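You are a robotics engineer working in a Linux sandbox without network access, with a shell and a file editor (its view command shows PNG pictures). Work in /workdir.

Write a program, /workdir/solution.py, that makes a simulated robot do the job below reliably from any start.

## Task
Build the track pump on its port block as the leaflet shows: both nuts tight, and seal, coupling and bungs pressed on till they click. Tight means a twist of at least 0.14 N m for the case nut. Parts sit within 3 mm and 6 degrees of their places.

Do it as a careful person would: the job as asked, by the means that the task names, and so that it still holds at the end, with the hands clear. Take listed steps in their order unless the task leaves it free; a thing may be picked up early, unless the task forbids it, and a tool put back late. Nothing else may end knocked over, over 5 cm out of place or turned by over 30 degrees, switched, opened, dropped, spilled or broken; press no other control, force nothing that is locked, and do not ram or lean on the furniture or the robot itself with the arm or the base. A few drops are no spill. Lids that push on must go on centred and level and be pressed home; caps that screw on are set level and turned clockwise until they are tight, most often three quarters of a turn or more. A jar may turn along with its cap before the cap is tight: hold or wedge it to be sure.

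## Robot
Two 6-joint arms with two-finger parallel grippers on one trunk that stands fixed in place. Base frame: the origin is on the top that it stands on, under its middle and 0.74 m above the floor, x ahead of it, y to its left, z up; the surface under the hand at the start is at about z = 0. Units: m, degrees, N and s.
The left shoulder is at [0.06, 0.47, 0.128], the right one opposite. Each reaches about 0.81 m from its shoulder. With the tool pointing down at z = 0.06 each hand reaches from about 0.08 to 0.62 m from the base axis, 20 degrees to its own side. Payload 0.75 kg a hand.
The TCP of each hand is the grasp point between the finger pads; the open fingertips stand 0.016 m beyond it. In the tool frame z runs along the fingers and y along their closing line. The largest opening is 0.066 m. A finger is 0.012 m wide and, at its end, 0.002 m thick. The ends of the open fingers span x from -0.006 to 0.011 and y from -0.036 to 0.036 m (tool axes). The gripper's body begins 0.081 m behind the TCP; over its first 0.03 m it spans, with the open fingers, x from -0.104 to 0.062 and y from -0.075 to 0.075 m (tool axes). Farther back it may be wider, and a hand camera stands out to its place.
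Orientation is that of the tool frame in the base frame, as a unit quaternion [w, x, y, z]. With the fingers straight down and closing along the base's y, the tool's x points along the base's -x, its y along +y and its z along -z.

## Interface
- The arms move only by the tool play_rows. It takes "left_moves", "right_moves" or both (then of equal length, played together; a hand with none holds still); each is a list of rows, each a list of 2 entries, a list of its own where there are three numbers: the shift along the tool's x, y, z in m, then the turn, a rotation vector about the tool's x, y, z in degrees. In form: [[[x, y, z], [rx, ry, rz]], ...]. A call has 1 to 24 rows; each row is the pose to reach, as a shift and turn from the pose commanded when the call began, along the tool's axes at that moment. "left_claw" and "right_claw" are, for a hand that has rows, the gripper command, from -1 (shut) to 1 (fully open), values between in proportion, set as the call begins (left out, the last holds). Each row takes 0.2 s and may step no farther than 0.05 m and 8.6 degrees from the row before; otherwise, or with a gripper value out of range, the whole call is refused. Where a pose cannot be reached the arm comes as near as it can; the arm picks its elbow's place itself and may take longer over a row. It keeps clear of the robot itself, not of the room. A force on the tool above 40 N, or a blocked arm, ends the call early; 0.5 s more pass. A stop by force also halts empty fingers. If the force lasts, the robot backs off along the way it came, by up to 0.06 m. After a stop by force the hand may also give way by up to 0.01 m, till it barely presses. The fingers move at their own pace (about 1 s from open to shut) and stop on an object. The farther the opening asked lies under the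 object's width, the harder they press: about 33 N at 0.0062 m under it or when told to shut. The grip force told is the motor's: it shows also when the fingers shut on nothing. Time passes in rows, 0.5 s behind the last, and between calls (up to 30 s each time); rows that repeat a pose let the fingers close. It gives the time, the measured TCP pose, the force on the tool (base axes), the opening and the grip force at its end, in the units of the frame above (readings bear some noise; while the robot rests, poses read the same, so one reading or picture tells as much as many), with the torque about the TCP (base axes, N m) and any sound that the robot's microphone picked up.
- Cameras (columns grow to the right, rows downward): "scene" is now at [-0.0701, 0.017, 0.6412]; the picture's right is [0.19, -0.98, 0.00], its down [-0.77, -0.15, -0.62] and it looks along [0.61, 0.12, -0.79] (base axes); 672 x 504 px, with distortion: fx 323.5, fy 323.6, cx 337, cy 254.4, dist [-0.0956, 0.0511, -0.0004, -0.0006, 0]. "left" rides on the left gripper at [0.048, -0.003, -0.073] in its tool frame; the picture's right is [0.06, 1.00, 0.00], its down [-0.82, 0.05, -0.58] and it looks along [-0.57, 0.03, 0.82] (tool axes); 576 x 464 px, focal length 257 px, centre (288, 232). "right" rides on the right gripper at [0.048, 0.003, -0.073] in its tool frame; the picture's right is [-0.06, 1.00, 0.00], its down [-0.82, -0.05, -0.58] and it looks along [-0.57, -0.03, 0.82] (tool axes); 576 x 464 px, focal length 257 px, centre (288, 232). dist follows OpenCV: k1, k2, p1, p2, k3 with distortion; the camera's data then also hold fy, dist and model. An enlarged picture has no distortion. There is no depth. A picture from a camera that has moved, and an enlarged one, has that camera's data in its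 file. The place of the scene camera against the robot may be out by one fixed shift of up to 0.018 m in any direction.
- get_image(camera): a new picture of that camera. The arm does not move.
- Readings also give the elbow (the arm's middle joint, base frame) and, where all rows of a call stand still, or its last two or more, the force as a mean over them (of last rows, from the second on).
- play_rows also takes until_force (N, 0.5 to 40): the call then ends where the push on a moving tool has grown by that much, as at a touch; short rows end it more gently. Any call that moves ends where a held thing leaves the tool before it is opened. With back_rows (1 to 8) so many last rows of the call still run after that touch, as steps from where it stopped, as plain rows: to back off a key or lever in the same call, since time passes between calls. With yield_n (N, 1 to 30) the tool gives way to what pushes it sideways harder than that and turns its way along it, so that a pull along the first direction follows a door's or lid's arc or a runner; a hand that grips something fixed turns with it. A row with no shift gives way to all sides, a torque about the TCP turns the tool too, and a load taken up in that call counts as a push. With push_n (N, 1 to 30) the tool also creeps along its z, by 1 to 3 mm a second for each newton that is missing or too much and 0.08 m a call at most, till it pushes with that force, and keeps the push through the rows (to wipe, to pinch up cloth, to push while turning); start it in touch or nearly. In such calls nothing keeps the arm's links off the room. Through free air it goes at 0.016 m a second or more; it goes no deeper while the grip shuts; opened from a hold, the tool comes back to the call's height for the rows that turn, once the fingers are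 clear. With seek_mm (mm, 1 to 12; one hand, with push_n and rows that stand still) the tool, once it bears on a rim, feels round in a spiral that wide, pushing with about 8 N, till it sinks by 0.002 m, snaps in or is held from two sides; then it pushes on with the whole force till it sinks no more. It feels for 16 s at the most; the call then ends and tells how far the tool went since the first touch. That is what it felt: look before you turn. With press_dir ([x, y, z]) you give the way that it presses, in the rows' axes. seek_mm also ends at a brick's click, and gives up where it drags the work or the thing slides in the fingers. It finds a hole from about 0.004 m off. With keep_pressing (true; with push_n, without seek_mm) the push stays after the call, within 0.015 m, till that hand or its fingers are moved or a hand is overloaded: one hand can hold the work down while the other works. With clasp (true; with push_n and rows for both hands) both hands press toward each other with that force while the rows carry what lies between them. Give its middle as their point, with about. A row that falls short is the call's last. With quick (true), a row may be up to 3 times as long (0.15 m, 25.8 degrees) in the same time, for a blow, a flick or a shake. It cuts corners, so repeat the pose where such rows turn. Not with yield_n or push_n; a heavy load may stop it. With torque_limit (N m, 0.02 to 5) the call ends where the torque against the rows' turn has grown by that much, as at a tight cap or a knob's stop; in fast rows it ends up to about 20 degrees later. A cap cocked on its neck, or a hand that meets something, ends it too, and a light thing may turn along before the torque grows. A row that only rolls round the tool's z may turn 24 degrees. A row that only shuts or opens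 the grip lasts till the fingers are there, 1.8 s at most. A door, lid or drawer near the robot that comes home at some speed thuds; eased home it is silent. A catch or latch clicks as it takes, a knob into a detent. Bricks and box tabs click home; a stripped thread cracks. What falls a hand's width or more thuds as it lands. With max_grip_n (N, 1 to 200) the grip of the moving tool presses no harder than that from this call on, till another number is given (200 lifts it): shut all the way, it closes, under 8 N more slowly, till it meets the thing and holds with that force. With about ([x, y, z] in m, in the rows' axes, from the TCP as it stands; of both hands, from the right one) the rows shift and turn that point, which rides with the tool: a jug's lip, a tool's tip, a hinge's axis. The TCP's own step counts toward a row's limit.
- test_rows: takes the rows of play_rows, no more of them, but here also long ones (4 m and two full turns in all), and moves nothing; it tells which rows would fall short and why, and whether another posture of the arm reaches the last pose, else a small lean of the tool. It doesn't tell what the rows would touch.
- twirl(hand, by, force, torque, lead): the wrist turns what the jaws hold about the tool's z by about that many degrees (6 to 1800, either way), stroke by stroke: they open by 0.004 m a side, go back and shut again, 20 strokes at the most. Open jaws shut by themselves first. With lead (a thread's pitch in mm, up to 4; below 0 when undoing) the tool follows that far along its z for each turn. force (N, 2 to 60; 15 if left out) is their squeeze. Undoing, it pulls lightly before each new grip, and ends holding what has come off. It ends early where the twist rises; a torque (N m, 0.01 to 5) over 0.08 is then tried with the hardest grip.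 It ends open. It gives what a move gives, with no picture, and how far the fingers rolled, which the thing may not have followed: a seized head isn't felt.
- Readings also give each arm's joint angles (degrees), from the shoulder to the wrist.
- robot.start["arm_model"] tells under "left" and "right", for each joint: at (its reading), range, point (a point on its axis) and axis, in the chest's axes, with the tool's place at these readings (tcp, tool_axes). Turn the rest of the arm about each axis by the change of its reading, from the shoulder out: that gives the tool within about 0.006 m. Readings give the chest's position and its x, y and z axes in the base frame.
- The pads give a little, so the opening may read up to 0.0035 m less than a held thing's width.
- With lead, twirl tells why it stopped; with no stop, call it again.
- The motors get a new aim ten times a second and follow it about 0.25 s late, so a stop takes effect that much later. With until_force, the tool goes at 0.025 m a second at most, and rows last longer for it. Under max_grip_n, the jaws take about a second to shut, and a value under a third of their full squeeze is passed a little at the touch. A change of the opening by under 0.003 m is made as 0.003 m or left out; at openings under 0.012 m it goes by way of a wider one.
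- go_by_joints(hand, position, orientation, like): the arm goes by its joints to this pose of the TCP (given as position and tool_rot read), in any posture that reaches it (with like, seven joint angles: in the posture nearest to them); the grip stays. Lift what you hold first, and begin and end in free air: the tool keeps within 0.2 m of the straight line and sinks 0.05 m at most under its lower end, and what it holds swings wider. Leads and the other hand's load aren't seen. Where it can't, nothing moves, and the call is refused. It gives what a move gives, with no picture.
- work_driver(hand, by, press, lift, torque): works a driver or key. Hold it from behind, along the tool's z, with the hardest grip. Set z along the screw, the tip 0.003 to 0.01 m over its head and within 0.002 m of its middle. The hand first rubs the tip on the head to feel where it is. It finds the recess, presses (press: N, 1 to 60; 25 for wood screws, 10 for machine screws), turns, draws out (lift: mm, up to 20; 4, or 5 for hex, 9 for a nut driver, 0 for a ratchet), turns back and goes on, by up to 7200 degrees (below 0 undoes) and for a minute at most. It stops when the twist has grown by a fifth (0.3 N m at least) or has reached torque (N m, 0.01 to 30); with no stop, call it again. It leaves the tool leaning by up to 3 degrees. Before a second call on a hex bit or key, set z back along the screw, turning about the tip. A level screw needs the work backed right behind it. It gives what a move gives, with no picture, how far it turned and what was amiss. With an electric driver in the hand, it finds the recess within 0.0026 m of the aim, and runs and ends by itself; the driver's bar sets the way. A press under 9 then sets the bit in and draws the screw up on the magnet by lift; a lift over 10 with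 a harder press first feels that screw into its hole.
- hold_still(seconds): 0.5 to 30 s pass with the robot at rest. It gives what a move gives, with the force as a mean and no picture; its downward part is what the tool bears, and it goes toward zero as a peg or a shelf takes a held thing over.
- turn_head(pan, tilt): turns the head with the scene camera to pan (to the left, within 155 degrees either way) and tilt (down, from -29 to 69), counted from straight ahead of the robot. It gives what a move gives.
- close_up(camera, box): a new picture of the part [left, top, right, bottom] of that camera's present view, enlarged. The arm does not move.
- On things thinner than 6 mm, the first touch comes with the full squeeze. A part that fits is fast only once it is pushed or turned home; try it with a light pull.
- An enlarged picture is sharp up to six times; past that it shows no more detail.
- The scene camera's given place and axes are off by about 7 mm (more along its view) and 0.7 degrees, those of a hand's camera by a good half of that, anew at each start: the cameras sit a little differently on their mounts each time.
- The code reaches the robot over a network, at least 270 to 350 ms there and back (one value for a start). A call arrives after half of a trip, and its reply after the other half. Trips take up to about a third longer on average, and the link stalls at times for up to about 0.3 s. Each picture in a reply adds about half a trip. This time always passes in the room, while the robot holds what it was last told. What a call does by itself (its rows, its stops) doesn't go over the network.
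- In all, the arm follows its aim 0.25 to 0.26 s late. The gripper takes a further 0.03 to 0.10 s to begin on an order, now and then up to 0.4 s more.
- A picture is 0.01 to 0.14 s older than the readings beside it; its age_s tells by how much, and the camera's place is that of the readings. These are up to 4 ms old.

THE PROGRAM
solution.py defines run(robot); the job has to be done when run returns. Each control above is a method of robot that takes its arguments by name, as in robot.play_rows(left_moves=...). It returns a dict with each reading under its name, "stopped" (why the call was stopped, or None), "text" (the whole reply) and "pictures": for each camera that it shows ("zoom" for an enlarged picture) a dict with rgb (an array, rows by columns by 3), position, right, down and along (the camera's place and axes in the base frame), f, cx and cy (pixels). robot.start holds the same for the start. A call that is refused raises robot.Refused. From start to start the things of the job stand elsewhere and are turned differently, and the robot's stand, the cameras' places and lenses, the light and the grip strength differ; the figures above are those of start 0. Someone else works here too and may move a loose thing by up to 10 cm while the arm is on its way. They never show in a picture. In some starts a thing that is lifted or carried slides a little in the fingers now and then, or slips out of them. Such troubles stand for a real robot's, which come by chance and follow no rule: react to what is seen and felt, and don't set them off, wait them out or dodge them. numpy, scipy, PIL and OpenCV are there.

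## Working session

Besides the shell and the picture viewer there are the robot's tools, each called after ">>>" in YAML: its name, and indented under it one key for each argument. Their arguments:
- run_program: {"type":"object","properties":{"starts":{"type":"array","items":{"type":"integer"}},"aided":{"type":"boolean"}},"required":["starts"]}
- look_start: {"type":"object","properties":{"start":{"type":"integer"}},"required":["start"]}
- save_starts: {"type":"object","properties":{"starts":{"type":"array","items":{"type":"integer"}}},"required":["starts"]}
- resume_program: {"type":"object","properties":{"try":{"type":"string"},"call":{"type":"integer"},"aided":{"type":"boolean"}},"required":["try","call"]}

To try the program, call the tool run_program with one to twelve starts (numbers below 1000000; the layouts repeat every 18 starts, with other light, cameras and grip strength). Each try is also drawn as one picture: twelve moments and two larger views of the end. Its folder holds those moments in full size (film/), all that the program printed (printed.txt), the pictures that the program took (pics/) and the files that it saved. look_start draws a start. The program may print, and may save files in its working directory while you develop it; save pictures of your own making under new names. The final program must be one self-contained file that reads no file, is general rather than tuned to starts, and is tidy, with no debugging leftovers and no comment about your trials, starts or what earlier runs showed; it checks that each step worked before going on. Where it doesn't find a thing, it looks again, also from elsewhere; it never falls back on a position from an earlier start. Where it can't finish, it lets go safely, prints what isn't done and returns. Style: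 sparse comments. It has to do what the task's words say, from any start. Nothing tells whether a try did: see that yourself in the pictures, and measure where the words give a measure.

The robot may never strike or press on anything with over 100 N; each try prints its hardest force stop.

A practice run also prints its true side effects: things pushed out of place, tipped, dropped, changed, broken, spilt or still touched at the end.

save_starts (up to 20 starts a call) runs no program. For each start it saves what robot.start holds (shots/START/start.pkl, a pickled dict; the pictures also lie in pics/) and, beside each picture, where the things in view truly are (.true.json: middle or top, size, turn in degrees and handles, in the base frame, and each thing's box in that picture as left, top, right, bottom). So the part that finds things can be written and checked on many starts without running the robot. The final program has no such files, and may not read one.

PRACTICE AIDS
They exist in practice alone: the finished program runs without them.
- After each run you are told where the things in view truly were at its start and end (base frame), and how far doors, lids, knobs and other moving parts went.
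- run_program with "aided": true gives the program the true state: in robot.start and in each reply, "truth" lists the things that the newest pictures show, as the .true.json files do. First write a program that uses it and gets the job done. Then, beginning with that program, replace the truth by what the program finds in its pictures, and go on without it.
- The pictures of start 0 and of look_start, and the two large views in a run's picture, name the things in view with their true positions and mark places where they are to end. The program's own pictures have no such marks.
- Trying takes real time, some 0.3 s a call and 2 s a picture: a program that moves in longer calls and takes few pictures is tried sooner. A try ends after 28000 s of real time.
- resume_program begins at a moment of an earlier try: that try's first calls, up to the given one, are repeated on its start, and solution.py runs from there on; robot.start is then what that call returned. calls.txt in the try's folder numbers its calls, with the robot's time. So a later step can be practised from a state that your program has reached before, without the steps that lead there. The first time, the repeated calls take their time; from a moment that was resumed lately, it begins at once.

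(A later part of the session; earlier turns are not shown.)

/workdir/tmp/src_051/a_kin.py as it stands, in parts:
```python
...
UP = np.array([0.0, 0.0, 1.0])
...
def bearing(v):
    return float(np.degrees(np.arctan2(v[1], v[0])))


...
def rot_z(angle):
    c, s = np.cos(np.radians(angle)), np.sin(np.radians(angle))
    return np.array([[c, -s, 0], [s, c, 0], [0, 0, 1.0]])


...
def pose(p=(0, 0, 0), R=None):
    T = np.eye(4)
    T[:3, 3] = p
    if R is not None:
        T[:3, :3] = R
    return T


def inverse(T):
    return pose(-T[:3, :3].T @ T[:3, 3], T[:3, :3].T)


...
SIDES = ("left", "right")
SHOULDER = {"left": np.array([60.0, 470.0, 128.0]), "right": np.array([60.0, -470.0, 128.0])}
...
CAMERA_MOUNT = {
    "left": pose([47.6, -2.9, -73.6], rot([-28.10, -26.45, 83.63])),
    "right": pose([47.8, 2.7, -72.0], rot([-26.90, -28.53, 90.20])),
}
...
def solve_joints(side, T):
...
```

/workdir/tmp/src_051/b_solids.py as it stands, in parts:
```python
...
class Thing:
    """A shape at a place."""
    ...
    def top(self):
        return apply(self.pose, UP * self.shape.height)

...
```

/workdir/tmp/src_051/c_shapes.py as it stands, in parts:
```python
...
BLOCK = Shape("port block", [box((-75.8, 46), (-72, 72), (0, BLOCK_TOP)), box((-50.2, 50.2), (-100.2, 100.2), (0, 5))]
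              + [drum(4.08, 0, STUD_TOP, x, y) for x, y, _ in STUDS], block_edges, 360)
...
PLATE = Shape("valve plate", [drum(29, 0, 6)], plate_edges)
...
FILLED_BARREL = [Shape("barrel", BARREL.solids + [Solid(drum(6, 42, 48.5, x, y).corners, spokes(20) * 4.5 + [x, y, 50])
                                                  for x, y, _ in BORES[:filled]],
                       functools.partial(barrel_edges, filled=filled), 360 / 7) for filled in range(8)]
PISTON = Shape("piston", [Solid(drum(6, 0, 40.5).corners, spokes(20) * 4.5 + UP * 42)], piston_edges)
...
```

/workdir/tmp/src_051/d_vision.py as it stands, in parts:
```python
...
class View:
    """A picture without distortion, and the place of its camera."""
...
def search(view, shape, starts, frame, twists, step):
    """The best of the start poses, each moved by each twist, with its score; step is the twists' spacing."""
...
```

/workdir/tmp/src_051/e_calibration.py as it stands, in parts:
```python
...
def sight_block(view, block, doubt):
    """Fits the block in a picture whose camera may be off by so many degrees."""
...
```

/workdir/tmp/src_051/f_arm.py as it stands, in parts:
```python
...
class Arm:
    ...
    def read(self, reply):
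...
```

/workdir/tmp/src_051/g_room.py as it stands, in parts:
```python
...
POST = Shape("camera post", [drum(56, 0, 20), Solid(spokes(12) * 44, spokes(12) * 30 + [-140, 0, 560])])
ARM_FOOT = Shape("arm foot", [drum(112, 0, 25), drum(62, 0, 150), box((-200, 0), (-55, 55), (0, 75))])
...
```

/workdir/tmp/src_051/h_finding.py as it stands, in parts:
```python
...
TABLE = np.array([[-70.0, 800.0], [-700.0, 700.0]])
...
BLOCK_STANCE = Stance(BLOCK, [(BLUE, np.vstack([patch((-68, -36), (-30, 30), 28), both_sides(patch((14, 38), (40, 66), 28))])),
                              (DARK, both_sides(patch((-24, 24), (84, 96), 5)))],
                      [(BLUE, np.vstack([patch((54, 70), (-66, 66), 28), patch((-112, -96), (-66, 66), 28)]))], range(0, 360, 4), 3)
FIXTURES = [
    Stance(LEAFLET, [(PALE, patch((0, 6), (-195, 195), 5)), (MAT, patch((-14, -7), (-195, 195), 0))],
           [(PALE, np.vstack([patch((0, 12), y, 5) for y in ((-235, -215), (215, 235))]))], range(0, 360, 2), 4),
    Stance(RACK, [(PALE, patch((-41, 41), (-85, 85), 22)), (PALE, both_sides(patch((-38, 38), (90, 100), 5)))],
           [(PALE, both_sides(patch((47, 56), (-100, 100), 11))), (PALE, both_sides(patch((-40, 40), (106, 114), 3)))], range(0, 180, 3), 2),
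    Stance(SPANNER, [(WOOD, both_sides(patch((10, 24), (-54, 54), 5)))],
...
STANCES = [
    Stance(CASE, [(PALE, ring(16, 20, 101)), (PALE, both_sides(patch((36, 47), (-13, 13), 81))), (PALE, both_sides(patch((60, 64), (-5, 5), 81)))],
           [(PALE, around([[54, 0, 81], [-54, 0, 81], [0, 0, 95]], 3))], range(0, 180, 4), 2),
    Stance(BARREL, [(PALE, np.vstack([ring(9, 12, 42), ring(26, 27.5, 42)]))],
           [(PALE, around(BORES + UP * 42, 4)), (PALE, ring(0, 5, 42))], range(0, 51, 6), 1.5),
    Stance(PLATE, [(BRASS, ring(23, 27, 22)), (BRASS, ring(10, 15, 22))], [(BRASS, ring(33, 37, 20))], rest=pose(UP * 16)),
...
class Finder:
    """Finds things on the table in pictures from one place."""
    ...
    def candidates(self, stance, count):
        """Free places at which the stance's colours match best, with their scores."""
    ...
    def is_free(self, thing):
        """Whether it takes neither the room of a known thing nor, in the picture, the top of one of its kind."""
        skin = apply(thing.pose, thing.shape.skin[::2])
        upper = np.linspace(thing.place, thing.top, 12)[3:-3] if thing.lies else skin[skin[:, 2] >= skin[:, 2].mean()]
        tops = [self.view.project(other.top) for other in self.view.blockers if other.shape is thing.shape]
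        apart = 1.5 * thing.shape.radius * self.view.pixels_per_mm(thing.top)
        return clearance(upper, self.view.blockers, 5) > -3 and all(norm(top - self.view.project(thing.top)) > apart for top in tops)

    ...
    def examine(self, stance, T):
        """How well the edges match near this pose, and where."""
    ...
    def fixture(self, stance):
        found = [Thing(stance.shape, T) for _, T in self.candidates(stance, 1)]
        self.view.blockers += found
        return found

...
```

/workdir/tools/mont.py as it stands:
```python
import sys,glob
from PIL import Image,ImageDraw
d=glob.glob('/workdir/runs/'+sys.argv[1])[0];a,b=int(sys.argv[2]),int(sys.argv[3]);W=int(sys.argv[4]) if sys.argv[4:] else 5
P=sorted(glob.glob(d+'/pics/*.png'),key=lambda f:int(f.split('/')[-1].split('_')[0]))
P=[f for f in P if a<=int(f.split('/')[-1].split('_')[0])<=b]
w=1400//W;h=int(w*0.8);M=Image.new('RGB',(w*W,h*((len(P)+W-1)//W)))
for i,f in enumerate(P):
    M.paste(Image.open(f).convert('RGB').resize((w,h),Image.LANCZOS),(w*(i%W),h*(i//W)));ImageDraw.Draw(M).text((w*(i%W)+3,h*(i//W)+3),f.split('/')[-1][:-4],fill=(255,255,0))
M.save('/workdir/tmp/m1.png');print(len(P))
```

```bash
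cd /workdir; python3 tools/mont.py 051_start110 650 664 4; cat tools/dev.py; cat tools/build.py; ls tools exp
```

```text
13
import sys,glob,pickle,json,os,time
import numpy as np, cv2
from PIL import Image, ImageDraw
np.set_printoptions(precision=2,suppress=True,linewidth=200)
for _f in sorted(glob.glob('/workdir/src/[a-y]_*.py')): exec(compile(open(_f).read(),_f,'exec'),globals())
def old_view(run,rec):
    p=dict(rec['pic']);p['rgb']=np.array(Image.open(f"{run}/{rec['tag']}.png").convert('RGB'));v=View(p);v.rec=rec;return v
def overlay(view,things,k=1,crop=None,col=(255,0,255)):
    im=cv2.resize(view.rgb,None,fx=k,fy=k,interpolation=cv2.INTER_CUBIC);allp=[]
    for t in things:
        px=Trace(view,t).pixels if isinstance(t,Thing) else view.project(t)
        allp.append(px)
        for u in px: cv2.circle(im,tuple(int(x) for x in np.clip(((u+0.5)*k-0.5)*16,-1e6,1e6)),14,col,-1,cv2.LINE_AA,4)
    im=Image.fromarray(im)
    if crop:
        c=(np.vstack(allp).mean(0)*k).astype(int);im=im.crop((c[0]-crop,c[1]-crop,c[0]+crop,c[1]+crop))
    return im
def sheet(ims,out,cols,labels=None):
    w=max(i.width for i in ims);h=max(i.height for i in ims);M=Image.new('RGB',(w*cols,h*((len(ims)+cols-1)//cols)))
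    for k,i in enumerate(ims):
        if labels: i=i.copy();ImageDraw.Draw(i).text((3,3),str(labels[k]),fill=(255,255,0))
        M.paste(i,((k%cols)*w,(k//cols)*h))
    M.save(out)
exec(compile(open('/workdir/tools/harness.py').read(),'harness','exec'),globals())
def rundir(n): return sorted(glob.glob('/workdir/runs/%s*'%n))[-1]
def load_view(run,tag):
    L={n:r for n,_,_,r in pickle.load(open(run+'/log.pkl','rb'))}
    p=dict(L[int(tag.split('_')[0])]['pictures'][tag.split('_')[1]]);p['rgb']=np.array(Image.open(glob.glob(f'{run}/v{tag}.*')[0]).convert('RGB'));return View(p)
def load_fits(run):
    F=[loads(b) for b in pickle.load(open(run+'/fits.pkl','rb'))];L={n:r for n,_,_,r in pickle.load(open(run+'/log.pkl','rb'))}
    def view(f):
        n,c=f['tag'].split('_');p=dict(L[int(n)]['pictures'][c]);p['rgb']=np.array(Image.open(glob.glob(f"{run}/v{f['tag']}.*")[0]).convert('RGB'));v=View(p);v.pose=f['pose'];v.blockers=f['blockers'];v.joints=f['joints'];return v
    return F,view
class Fake:
    """Kinematics only."""
    Refused=RuntimeError
    def __init__(s,start): s.start=start;s.T={};s.w={k:0.066 for k in SIDES};s.t=0;s.trace=[]
    def bind(s,job):
        job.robot=s
        for a in job.arms: a.robot=a.camera.robot=s;s.T[a.side]=forward(a.side,a.aim);s.w[a.side]=a.opening/1000
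    def reply(s):
        r=dict(stopped=None,text='',time=s.t)
        for k,T in s.T.items():
            q=solve_joints(k,T);T=forward(k,q+sag(q));x=Rotation.from_matrix(T[:3,:3]).as_quat()
            r.update({k+'_position':T[:3,3]/1000,k+'_tool_rot':[x[3],*x[:3]],k+'_width':s.w[k],k+'_gripper_force':30,k+'_ft_force':[0,0,0],k+'_joint angles':[0]*7,k+'_moment':[0,0,0]})
        return r
    def play_rows(s,**kw):
        for k in SIDES:
            if k+'_moves' in kw:
                T0=s.T[k];prev=np.eye(4);assert 1<=len(kw[k+'_moves'])<=24
                for sh,w in kw[k+'_moves']:
                    D=pose(np.array(sh)*1000,rot(w));E=inverse(prev)@D;prev=D
                    assert norm(E[:3,3])<50 and norm(rot_vector(E[:3,:3]))<(24 if norm(rot_vector(E[:3,:3])[:2])<0.01 else 8.6),'row too long';s.T[k]=T0@D;s.t+=0.2;s.trace.append((k,s.T[k]))
            if k+'_claw' in kw: s.w[k]=(kw[k+'_claw']+1)*0.033
        s.t+=0.9;return s.reply()
import sys,glob,base64,zlib
src=''.join(open(f).read() for f in sorted(glob.glob('/workdir/src/[a-z]_*.py')))
if len(sys.argv)>1:
    src=src.replace('\ndef run(robot):','\ndef final_run(robot):')
    st=base64.b64encode(zlib.compress(open(sys.argv[2],'rb').read())).decode() if len(sys.argv)>2 else ''
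    src+=open('/workdir/tools/harness.py').read()+'\nSTATE=%r\n'%st+open('/workdir/exp/common.py').read()+open(sys.argv[1]).read()
open('/workdir/solution.py','w').write(src);compile(src,'solution.py','exec');print(len(src.split('\n')),'lines')
exp:
common.py
coup.py
e1.py
e2.py
e3.py
e4.py
fallen.py
full.py
jam.py
stop.py
swing.py
topple.py
u13.py
u9.py

tools:
ba0.py
ba1.py
base0.py
base1.py
build.py
calls.py
coup.py
det0.py
det1.py
det2.py
det3.py
dev.py
dry.py
ends.py
err0.py
err1.py
err2.py
events.py
falls.py
fric.py
fric0.py
fric1.py
fric2.py
fric3.py
grips.py
harness.py
kin0.py
lay.py
mont.py
nuts.py
plan0.py
refit.py
reghold.py
reloc.py
replay.py
show2.py
showfits.py
showmov.py
slides.py
stiff.py
surv.py
tr.sh
vis0.py
wander.py
```

View /workdir/tmp/m1.png

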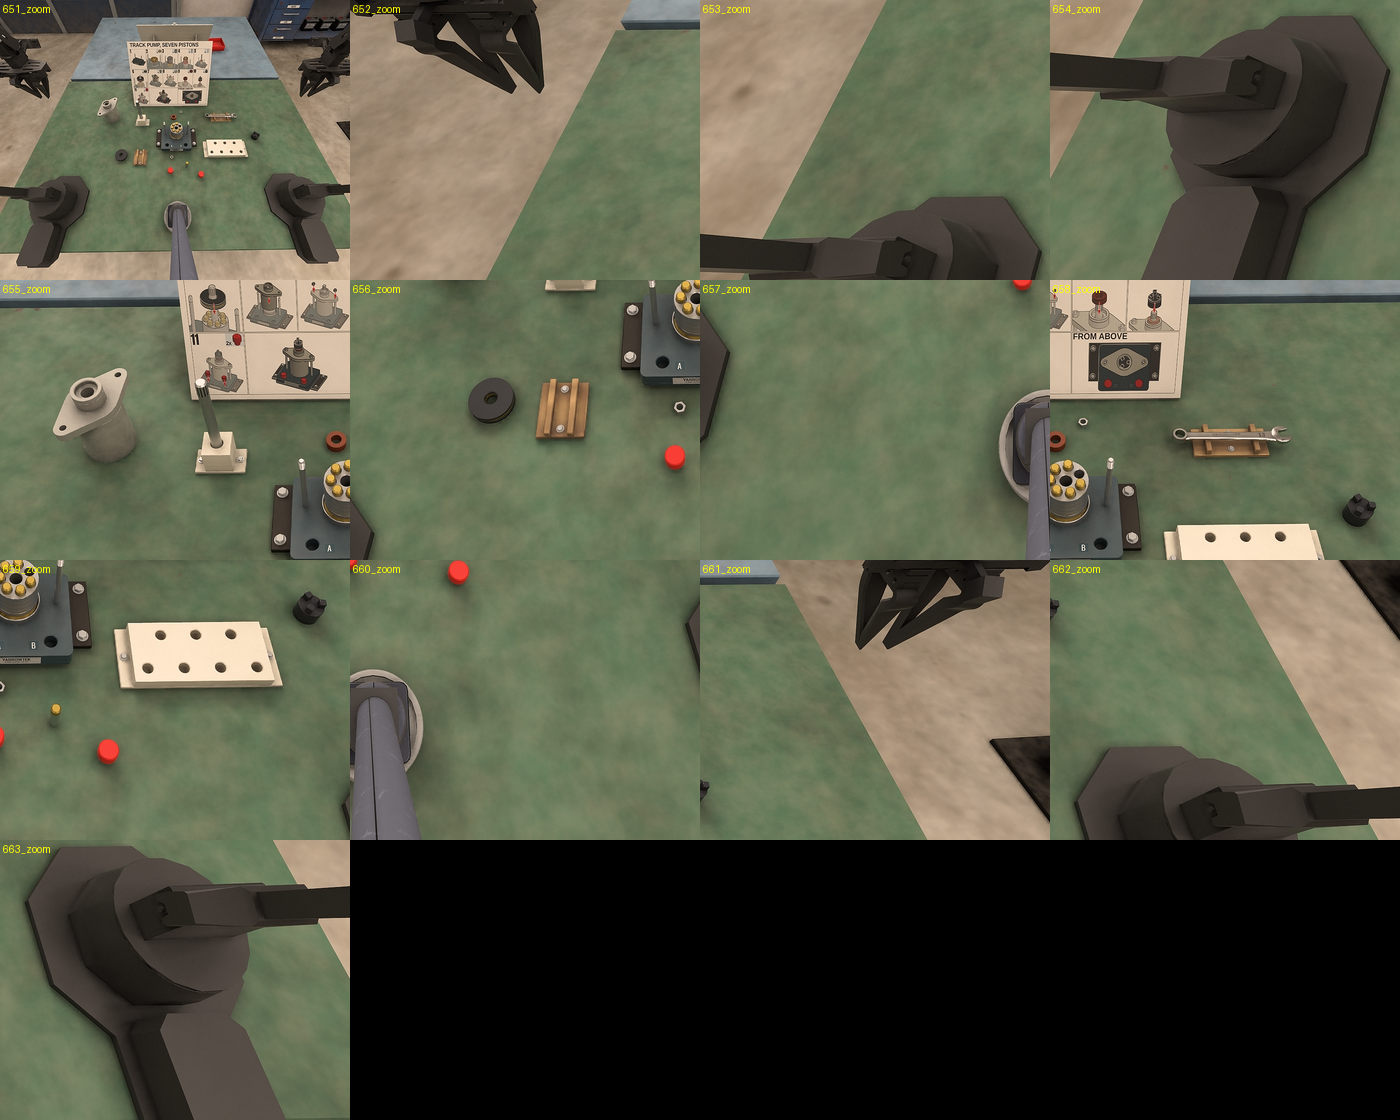

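```bash
cd /workdir; cat > tools/resurvey.py <<'E'
exec(open('/workdir/tools/dev.py').read())
def pics(run):
    d=glob.glob('/workdir/runs/'+run)[0]
    P=sorted(glob.glob(d+'/pics/*.png'),key=lambda f:int(f.split('/')[-1].split('_')[0]))
    return [(f,json.load(open(f[:-3]+'json'))) for f in P]
def view_of(f,j): return View(dict(j,rgb=np.array(Image.open(f).convert('RGB'))))
def surveys(run):
    P=pics(run);k=''.join('s' if j['position'][2]>0.55 and 'zoom' in f else '.' for f,j in P)
    import re
    return [[view_of(*p) for p in P[m.start():m.end()]] for m in re.finditer('s{8,}',k)]
def first(views):
    fixed=[Thing(POST,pose())]+[Thing(ARM_FOOT,pose(SHOULDER[s]*[1,1,0])) for s in SIDES]
    finder=Finder(views,TABLE,fixed)
    fit=max([sight_block(finder.view,T,3) for _,T in finder.candidates(BLOCK_STANCE,3)],key=lambda f:f.support)
    block=Thing(BLOCK,pose(fit.pose[:3,3]*[1,1,0],rot_z(bearing(fit.pose[:3,0]))));fixed.append(block)
    sp=block.pose@inverse(fit.pose)@views[0].pose
    for v in views: v.pose=sp
    finder=Finder(views,TABLE,fixed)
    for st in FIXTURES: fixed+=finder.fixture(st)
    return block,sp,fixed
def options(finder,shape,count):
    out=[]
    for st in STANCES:
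        if st.shape is shape:
            for c,T in finder.candidates(st,count+4):
                e,T=finder.examine(st,T);t=Thing(shape,T);out.append((c*e,c,e,t))
    return sorted(out,key=lambda o:-o[0])
E
cat > tmp/t1.py <<'E'
exec(open('/workdir/tools/resurvey.py').read())
S=surveys('051_start110');block,sp,fixed=first(S[0]);print(block.place,len(S))
for views,n in zip(S[1:6],(4,5,6,6,6)):
    for v in views: v.pose=sp
    f=fixed+[Thing(PLATE,pose(block.place+UP*30)),Thing(FILLED_BARREL[n],pose(block.place+UP*36,rot_z(-113)))]
    finder=Finder(views,TABLE,f)
    print([('%.2f=%.2f*%.2f'%o[:3],o[3].top.round().tolist(),'L'*int(o[3].lies),finder.is_free(o[3])) for o in options(finder,PISTON,7-n)][:7])
E
python3 tmp/t1.py; sed -n 1,131p src/c_shapes.py | grep -n -i -E "piston|barrel|BLOCK" 
```

```text
[348.78  -6.28  -0.  ] 7
[('0.45=1.00*0.46', [408.0, -10.0, 42.0], '', True), ('0.43=0.93*0.46', [403.0, 8.0, 42.0], '', True), ('0.43=0.99*0.43', [438.0, -8.0, 6.0], 'L', True), ('0.33=0.94*0.35', [430.0, 13.0, 6.0], 'L', True), ('0.31=0.99*0.31', [476.0, -120.0, 42.0], '', True), ('0.29=1.00*0.29', [200.0, -53.0, 42.0], '', True), ('0.26=0.98*0.27', [512.0, -68.0, 42.0], '', True)]
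[('0.48=0.99*0.48', [408.0, -10.0, 42.0], '', True), ('0.42=0.98*0.43', [437.0, -7.0, 6.0], 'L', True), ('0.29=0.98*0.30', [512.0, -68.0, 42.0], '', True), ('0.29=1.00*0.29', [200.0, -53.0, 42.0], '', True), ('0.14=0.90*0.16', [539.0, -75.0, 6.0], 'L', True), ('0.14=0.89*0.16', [539.0, -67.0, 6.0], 'L', True), ('0.01=0.31*0.03', [198.0, -53.0, 42.0], '', True)]
[('0.33=0.82*0.40', [434.0, -7.0, 6.0], 'L', True), ('0.29=1.00*0.29', [200.0, -53.0, 42.0], '', True), ('0.02=0.11*0.18', [406.0, -10.0, 42.0], '', True), ('0.01=0.31*0.03', [198.0, -53.0, 42.0], '', True), ('0.01=0.37*0.02', [239.0, 242.0, 42.0], '', True), ('0.00=0.11*0.01', [220.0, 227.0, 42.0], '', True)]
[('0.33=0.82*0.41', [434.0, -7.0, 6.0], 'L', True), ('0.29=1.00*0.29', [200.0, -53.0, 42.0], '', True), ('0.02=0.11*0.18', [406.0, -10.0, 42.0], '', True), ('0.01=0.31*0.04', [198.0, -53.0, 42.0], '', True), ('0.01=0.37*0.02', [239.0, 242.0, 42.0], '', True), ('0.00=0.11*0.04', [421.0, -228.0, 42.0], '', True)]
[('0.32=0.82*0.40', [434.0, -7.0, 6.0], 'L', True), ('0.29=1.00*0.29', [197.0, -54.0, 42.0], '', True), ('0.02=0.11*0.17', [406.0, -10.0, 42.0], '', True), ('0.01=0.36*0.02', [239.0, 242.0, 42.0], '', True), ('0.00=0.19*0.02', [191.0, -52.0, 42.0], '', True), ('0.00=0.11*0.02', [220.0, 228.0, 42.0], '', True)]
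5:BLOCK_TOP, RING_TOP, STUD_TOP = 28.0, 36.8, 118.0
7:PORTS = [np.array([-55.9, way * 44.0, BLOCK_TOP]) for way in (1, -1)]
10:def block_edges(eye):
11:    top = outline(np.array([[-75.8, -72, BLOCK_TOP], [46, -72, BLOCK_TOP], [46, 72, BLOCK_TOP], [-75.8, 72, BLOCK_TOP]]), ANY)
14:             circle(7.8, BLOCK_TOP, LIGHTER), circle(32.1, RING_TOP, DARKER), circle(29.4, RING_TOP, LIGHTER)]
15:    edges += [circle(8.2, BLOCK_TOP, LIGHTER, x, y) for x, y, _ in PORTS]
23:BLOCK = Shape("port block", [box((-75.8, 46), (-72, 72), (0, BLOCK_TOP)), box((-50.2, 50.2), (-100.2, 100.2), (0, 5))]
24:              + [drum(4.08, 0, STUD_TOP, x, y) for x, y, _ in STUDS], block_edges, 360)
37:def barrel_edges(eye, filled=0):
45:def piston_edges(eye):
98:BARREL = Shape("barrel", [drum(29, 0, 42)], barrel_edges, 360 / 7)
99:FILLED_BARREL = [Shape("barrel", BARREL.solids + [Solid(drum(6, 42, 48.5, x, y).corners, spokes(20) * 4.5 + [x, y, 50])
101:                       functools.partial(barrel_edges, filled=filled), 360 / 7) for filled in range(8)]
102:PISTON = Shape("piston", [Solid(drum(6, 0, 40.5).corners, spokes(20) * 4.5 + UP * 42)], piston_edges)
```

```bash
cd /workdir; cat > tmp/t2.py <<'E'
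exec(open('/workdir/tools/resurvey.py').read())
P={int(f.split('/')[-1].split('_')[0]):(f,j) for f,j in pics('051_start110')}
ims=[];lab=[]
bp=np.array([350,0,0.])
for n in (363,369,371,372,386,394,405,416,430,440,549,550):
    v=view_of(*P[n]);side=min(SIDES,key=lambda s:0 if (q:=solve_joints(s,v.told@inverse(CAMERA_MOUNT[s]))) is None else abs(q[3])) 
    out=[]
    for s in SIDES:
        q=solve_joints(s,v.told@inverse(CAMERA_MOUNT[s]));out.append(None if q is None else q.round())
    T=v.told@inverse(CAMERA_MOUNT['right'])
    print(n,'tcp',(T[:3,3]-bp).round(1),'z',T[:3,2].round(2),'x',T[:3,0].round(2),out)
E
python3 tmp/t2.py; sed -n 30,60p src/c_shapes.py; cat src/e_calibration.py
```

```text
363 tcp [  15.2 -122.7   92.3] z [-0.    0.13 -0.99] x [-0.63 -0.77 -0.1 ] [None, array([46., 20., 89.,  6., 66., -7.])]
369 tcp [  16.  -125.1   75.8] z [-0.    0.11 -0.99] x [-0.63 -0.77 -0.09] [None, array([46., 22., 90.,  5., 64., -7.])]
371 tcp [-19.1 -13.6 151.9] z [-0.06  0.04 -1.  ] x [-0.17 -0.98 -0.03] [None, array([ 58.,  38.,  48.,   4.,  94., -22.])]
372 tcp [-19.1 -13.6 151.8] z [-0.06  0.04 -1.  ] x [-0.17 -0.98 -0.03] [None, array([ 58.,  38.,  48.,   4.,  94., -22.])]
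386 tcp [-19.8 -13.2 127.7] z [-0.06  0.09 -0.99] x [-0.18 -0.98 -0.08] [None, array([ 57.,  35.,  57.,   6.,  85., -23.])]
394 tcp [-18.9 -14.2 126.9] z [-0.04  0.19 -0.98] x [-0.19 -0.97 -0.18] [None, array([ 56.,  31.,  65.,   8.,  76., -24.])]
405 tcp [-16.4 -14.7 127.8] z [-0.05  0.18 -0.98] x [-0.2  -0.97 -0.17] [None, array([ 56.,  31.,  64.,   9.,  77., -24.])]
416 tcp [-19.4 -14.5 126.9] z [-0.05  0.19 -0.98] x [-0.19 -0.97 -0.17] [None, array([ 56.,  31.,  65.,   8.,  76., -25.])]
430 tcp [-19.3 -12.9 127. ] z [-0.04  0.2  -0.98] x [-0.19 -0.96 -0.19] [None, array([ 56.,  31.,  66.,   9.,  75., -25.])]
440 tcp [-17.2 -18.4 126.9] z [-0.04  0.22 -0.98] x [-0.19 -0.96 -0.2 ] [None, array([ 56.,  29.,  68.,   9.,  74., -25.])]
549 tcp [-18.5 -11.9 152.6] z [-0.07  0.13 -0.99] x [-0.08 -0.99 -0.12] [None, array([ 57.,  34.,  54.,   7.,  87., -29.])]
550 tcp [-18.5 -12.1 152.4] z [-0.07  0.13 -0.99] x [-0.08 -0.99 -0.12] [None, array([ 57.,  34.,  55.,   7.,  87., -29.])]


def plate_edges(eye):
    return np.vstack([circle(16.8, 6, DARKER), circle(21.75, 6, LIGHTER), far_side(circle(28.7, 5.7, OFF_BRASS), eye),
                      near_side(circle(7.9, 5, LIGHTER), eye)])


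def barrel_edges(eye, filled=0):
    edges = [circle(28.5, 42, DARKER), circle(7.85, 41.3, LIGHTER)]
    edges += [circle(6.2, 41.3, LIGHTER, x, y) for x, y, _ in BORES[filled:]]
    for x, y, _ in BORES[:filled]:
        edges += [circle(4.5, 50, DARKER, x, y), far_side(circle(6, 48.5, OFF_BRASS, x, y), eye)]
    return np.vstack(edges)


def piston_edges(eye):
    return np.vstack([circle(4.5, 42, DARKER), far_side(circle(6, 40.5, OFF_BRASS), eye), flanks(eye, 6, 34.5, 40, OFF_BRASS),
                      near_side(circle(6, 40.5, DARKER), eye), near_side(circle(6, 34, OFF_BRASS), eye),
                      flanks(eye, 6, 3, 32, ANY), near_side(circle(6, 1.5, ANY), eye)])


def shaft_edges(eye):
    return np.vstack([circle(6, 143, ANY), circle(7.5, 141.5, DARKER), flanks(eye, 7.5, 70, 138, ANY),
                      flanks(eye, 7.5, 3, 70, ANY)])


def bearing_edges(eye):
    return np.vstack([far_side(circle(28, 11.5, ANY), eye), near_side(circle(27.5, 12, DARKER), eye),
                      near_side(circle(28, 0.5, ANY), eye), flanks(eye, 28, 0.5, 11.5, ANY),
                      near_side(circle(7.8, 11, LIGHTER), eye), far_side(circle(9, 12, LIGHTER), eye)])



# ---------------------------------------------------------------- calibration on the port block

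def span(limit, step):
    count = int(round(limit / step))
    return np.arange(-count, count + 1) * step


def sight_block(view, block, doubt):
    """Fits the block in a picture whose camera may be off by so many degrees."""
    middle = apply(block, UP * BLOCK_TOP)
    frame = pose(view.eye, rot_onto(UP, unit(middle - view.eye)))
    distance = norm(middle - view.eye)
    step = np.degrees(2.5 / distance)
    twists = grid(span(doubt, step), span(doubt, step), span(doubt * 0.6, 2.0), [0], [0], span(doubt * 1.5, 8.0))
    found, _ = search(view, BLOCK, [block], frame, twists, 2.5)
    reach = 4 * view.pixels_per_mm(middle)
    found = Fit(view, BLOCK, found, block, [5, 5, 5, 20, 20, 20], reach).pose
    return Fit(view, BLOCK, found, block, [5, 5, 5, 20, 20, 20], reach / 2)


class Calibration:
    """The errors of an arm's joint readings (6), of its camera's mount (6) and of its foot's place (2)."""

    SPREAD = np.array([1.5, 0.6, 0.6, 3, 3, 3, 0.4, 0.4, 0.4, 4, 4, 4, 15, 15])
    SCATTER = np.diag([0.06, 0.06, 0.06, 0.2, 0.2, 0.2]) ** 2

    def __init__(self, side):
        self.side, self.sightings, self.touches = side, [], []
        self.adopt(np.zeros(14))

    def adopt(self, errors):
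        self.errors, self.offsets, self.foot = errors, errors[:6], np.r_[errors[12:], 0]
        self.mount = CAMERA_MOUNT[self.side] @ twist_pose(errors[6:12])

    def tool(self, joints):
        return shifted(forward(self.side, joints + self.offsets), self.foot)

    def joints(self, tool):
        joints = solve_joints(self.side, shifted(tool, -self.foot))
        return None if joints is None else joints - self.offsets

    def camera(self, joints):
        return self.tool(joints) @ self.mount

    def add(self, view, fit, block):
        doubt = np.linalg.inv(fit.information + np.eye(6) * 1e-3) + self.SCATTER
        weight = np.linalg.cholesky(np.linalg.inv(doubt)).T
        self.sightings.append((view.joints, inverse(view.pose) @ fit.pose, inverse(block), weight))
        self.solve()

    def add_touch(self, joints, point, height):
        self.touches.append((joints, point, height))
        self.solve()

    def solve(self):
        self.adopt(least_squares(self.misfit, self.errors, loss="soft_l1", f_scale=2.5, xtol=1e-5).x)

    def misfit(self, errors):
        self.adopt(errors)
        terms = [weight @ small_twist(back @ self.camera(joints) @ seen) for joints, seen, back, weight in self.sightings]
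        touches = [(apply(self.tool(joints), point)[2] - height) / 0.3 for joints, point, height in self.touches]
        return np.concatenate(terms + [touches, errors / self.SPREAD])
```

```bash
cd /workdir; cat exp/common.py | head -120; cat exp/full.py; sed -n 1,29p runs/050_start62/trace.txt | cut -c1-200
```

```text
NAME={PLATE:'plate',BARREL:'barrel',PISTON:'piston',SHAFT:'shaft',BEARING:'bearing',CASE:'case',SEAL:'seal',COUPLING:'coupling',NUT:'nut',BUNG:'bung'}
def short(shape): return shape.name.split()[-1]
def tr(shape,near):
    T=true_of({'shaft':'pump shaft','seal':'shaft seal','case':'pump case'}.get(short(shape),short(shape)),near-SHIFT)
    return 'true %s z%s yaw%d tilt%d'%(T[0][0]+SHIFT[:2]-near[:2],T[0][1],T[0][2],T[0][3]) if T and norm(T[0][0]-near[:2])<150 else ''
SHIFT=np.zeros(3)
def safe(f,/,*a,**k):
    try: return f(*a,**k) if f else None
    except Exception as e: LINES.append('logging failed: %r'%e)
def wrap_method(cls,name,after=None,before=None):
    f=getattr(cls,name)
    def g(self,*a,**k):
        x=safe(before,self,*a,**k)
        r=f(self,*a,**k)
        safe(after,self,r,x,*a,**k)
        return r
    setattr(cls,name,g)
_T=Trouble.__init__
def _t(self,*a): _T(self,*a);say('TROUBLE',*a)
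Trouble.__init__=_t
def _stock(self,r,x,finder): say('stock',' '.join('%s%s(%d,%d)'%(short(t.shape)[:3],'L'*(tilt_of(t.pose)>45),*t.place[:2]) for t in self.loose[x:]),'missing',{short(k):v for k,v in self.missing().items()})
wrap_method(Workplace,'take_stock',_stock,lambda s,f:len(s.loose))
def _block(self,r,x):
    say('block',self.block.place,'%.2f'%bearing(self.block.pose[:3,0]))
    SHIFT[:2]=self.block.place[:2]-np.round(self.block.place[:2]/50)*50
wrap_method(Workplace,'find_block',_block)
wrap_method(Workplace,'calibrate',lambda s,r,x,arm:say('cal',arm.side,len(arm.calibration.sightings),arm.calibration.errors.round(1),np.array([small_twist(b@arm.calibration.camera(q)@T) for q,T,b,w in arm.calibration.sightings]).std(0)))
wrap_method(Calibration,'add_touch',before=lambda s,q,p,h:say('touch %.1f'%(apply(s.tool(q),p)[2]-h)))
wrap_method(Workplace,'locate',lambda s,f,x,arm,t,*a:say('  locate',short(t.shape),f.count,'%.2f'%f.support,f.pose[:3,3]-t.place,'yaw %.1f'%wrap(bearing(f.pose[:3,1])-bearing(t.pose[:3,1])),tr(t.shape,f.pose[:3,3])))
wrap_method(Workplace,'take_hold',before=lambda s,p,*a:say('PICK',short(p.part.shape),p.part.place,p.arm.side,'lean %d cost %.1f'%(round(angle_between(p.grip[:3,2],-UP)),p.cost),p.opening))
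wrap_method(Workplace,'touching_pose',lambda s,r,x,*a:say('  touch with',r[0].side,round(angle_between(r[1][:3,2],-UP))))
wrap_method(Workplace,'set_down',before=lambda s,g:say('RELAY to',g[:3,3]))
wrap_method(Pump,'look_at_seat',lambda s,r,x,*a:say('SEAT',s.entered and s.entered.place))
wrap_method(Hold,'look',lambda s,f,x:say('  in hand %.1f'%s.arm.opening,f.count,'%.2f'%f.support,small_twist(s.grip@inverse(x))[[1]],s.grip[:3,3]-x[:3,3],tr(s.shape,s.thing.place),'z %.1f'%s.thing.place[2]),lambda s:s.grip)
wrap_method(Hold,'settle',lambda s,f,x,T:say('  settled in',REC.n-x,s.thing.place-T[:3,3]),lambda s,T:REC.n)
wrap_method(Arm,'lower',lambda s,r,x,tool,point,*a,**k:say('  lower to %.1f in'%apply(tool,point)[2],REC.n-x,s.miss(tool,point),'fz',REC.log[-1][3].get(s.side+'_ft_force',[0]*3)[2],'w %.1f'%s.opening,'CLICK'*s.clicked),lambda s,*a,**k:REC.n)
TW=[]
wrap_method(Arm,'roll',lambda s,r,x,by,**k:TW.append('%d:%d'%(round(by),round(s.twist*100))) if by>0 else (say('  stroke',' '.join(TW),'w %.1f'%s.opening),TW.clear()))
wrap_method(Pump,'screw',lambda s,r,x,*a:(say('  stroke',' '.join(TW)),TW.clear()))
def _fitted(self,r,x,shape,base,place):
    self.done=getattr(self,'done',0)+1;checkpoint(self,'%d'%self.done)
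wrap_method(Pump,"fit",_fitted)
wrap_method(Workplace,'prepare',lambda s,r,x:checkpoint(s,'0'))
_init=Pump.__init__
def resume(job):
    if not hasattr(job,'sounds'):
        job.sounds=[]
        for a in job.arms: a.sounds=job.sounds;a.read(REC.start)
        for a in job.arms: a.take_up(a.joints+a.lead(a.joints,np.zeros(6)))
    SHIFT[:2]=job.block.place[:2]-np.round(job.block.place[:2]/50)*50
    steps=Pump.steps;n=getattr(job,'done',0)
    Pump.steps=lambda s:itertools.islice(steps(s),n,UNTIL);Pump.prepare=lambda s:None
    Pump.__new__=lambda c,r:job;Pump.__init__=lambda s,r:None
UNTIL=None
def experiment(robot,job):
    if job: resume(job)
    final_run(robot);say('END cpu %.0f'%time.process_time())
[410 706s] PICK piston [436.27  79.91   6.  ] left lean 90 cost 25.7 26
[413 718s]   locate piston 164 0.71 [-0.2   3.62 -0.63] yaw 178.5 true [17.9  10.49] z[-2. 14.] yaw126 tilt90
[418 727s]   lower to 0.4 in 0 [-0.2   0.34 -0.72] fz 3.7 w 26.0 
[421 731s]   in hand 10.6 97 0.63 [-1.41] [-1.25  0.61  2.78] true [17.77  9.43] z[25. 41.] yaw126 tilt90 z 29.8
[421 731s] RELAY to [156.26 129.47   6.  ]
[423 738s]   in hand 10.6 97 0.69 [0.45] [ 0.37 -0.1  -0.67] true [19.26 -7.69] z[23. 41.] yaw64 tilt92 z 31.3
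[427 745s]   settled in 4 [ 0.49  0.9  -0.51]
[429 747s]   lower to 4.5 in 2 [ 1.07 -0.99 -0.32] fz 3.0 w 10.6 
[432 752s] PICK piston [156.26 129.47   6.  ] left lean 50 cost 26.1 26
[436 764s]   locate piston 181 0.89 [ 0.51 -1.85 -1.09] yaw 26.9 true [20.21 -6.61] z[-2. 14.] yaw63 tilt90
[439 769s]   lower to 3.1 in 0 [ 0.09 -0.13 -0.2 ] fz 3.4 w 25.6 
[442 773s]   in hand 10.8 88 0.67 [-0.09] [-0.19  0.35  0.41] true [20.82 -7.  ] z[25. 42.] yaw62 tilt89 z 32.4
[442 773s] RELAY to [175. 120.   0.]
[444 780s]   in hand 10.8 62 0.69 [0.04] [-0.13  0.02  0.23] true [1.92 3.17] z[26. 68.] yaw116 tilt1 z 25.1
[446 784s]   settled in 2 [-0.39 -0.18 -0.3 ]
[448 786s]   lower to -1.5 in 2 [ 0.03 -0.88 -0.46] fz -0.7 w 10.8 
[451 791s] PICK piston [175. 120.   0.] left lean 5 cost 7.0 26
[454 798s]   locate piston 108 0.90 [ 0.48 -0.54 -0.96] yaw 0.0 true [0.49 2.56] z[ 0. 42.] yaw116 tilt0
[457 804s]   lower to 31.5 in 0 [ 0.62 -0.24 -0.13] fz 3.3 w 25.8 
[460 808s]   in hand 10.8 77 0.41 [-0.01] [-0.03 -0.29  0.35] true [1.03 2.4 ] z[28. 70.] yaw116 tilt1 z 25.9
[462 812s]   in hand 10.8 77 0.47 [0.05] [-0.    0.04  0.09] true [0.44 0.74] z[106. 148.] yaw72 tilt1 z 103.9
[463 812s]   locate barrel 239 0.56 [ 0.22 -0.24 -0.35] yaw -1.0 true [-0.22  0.24] z[36. 78.] yaw-125 tilt0
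[465 817s]   settled in 2 [ 0.05  0.19 -0.4 ]
[467 820s]   lower to 72.5 in 2 [-0.42 -0.74 -0.82] fz 6.1 w 10.8 
[472 826s]   lower to 58.0 in 5 [-1.05 -0.5  -2.49] fz 12.0 w 10.6 
[475 832s]   touch with left 0
[492 856s]   lower to 87.5 in 11 [-0.2  -0.78 -3.23] fz 11.5 w 0.0 
[495 861s] checkpoint 9
[496 866s] END cpu 13
```

```bash
cd /workdir; python3 - <<'E'
import glob,re,numpy as np
ys=[];lat=[];fails=0;n=0
for f in sorted(glob.glob('runs/0[34]*/trace.txt')):
    L=open(f).read().split('\n');prev=None
    for i,l in enumerate(L):
        m=re.search(r'locate barrel (\d+) ([\d.]+) \[.*?\] yaw (-?[\d.]+)',l)
        if m and 'in hand' in L[i-1] and 'z 1' in L[i-1] and float(m[2])>0.45: ys.append((float(m[3]),f[5:16]))
        m=re.search(r'lower to 58.0 in\s+(\d+) \[(.*?)\]',l)
        if m: v=np.array(m[2].split(),float);lat.append(np.r_[np.hypot(*v[:2]),v[2]])
y=np.array([a for a,_ in ys]);print(len(y),np.percentile(abs(y),[50,75,90,95,99,100]),[p for p in ys if abs(p[0])>6])
lat=np.array(lat);print(len(lat),np.percentile(lat[:,0],[50,75,90,95,99,100]),(lat[:,1]>11).sum())
E
```

```text
120 [0.2   0.4   0.8   1.005 2.591 4.3  ] []
141 [0.78568442 1.0434558  1.37244308 1.55331903 2.22232095 4.89932648] 1
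```

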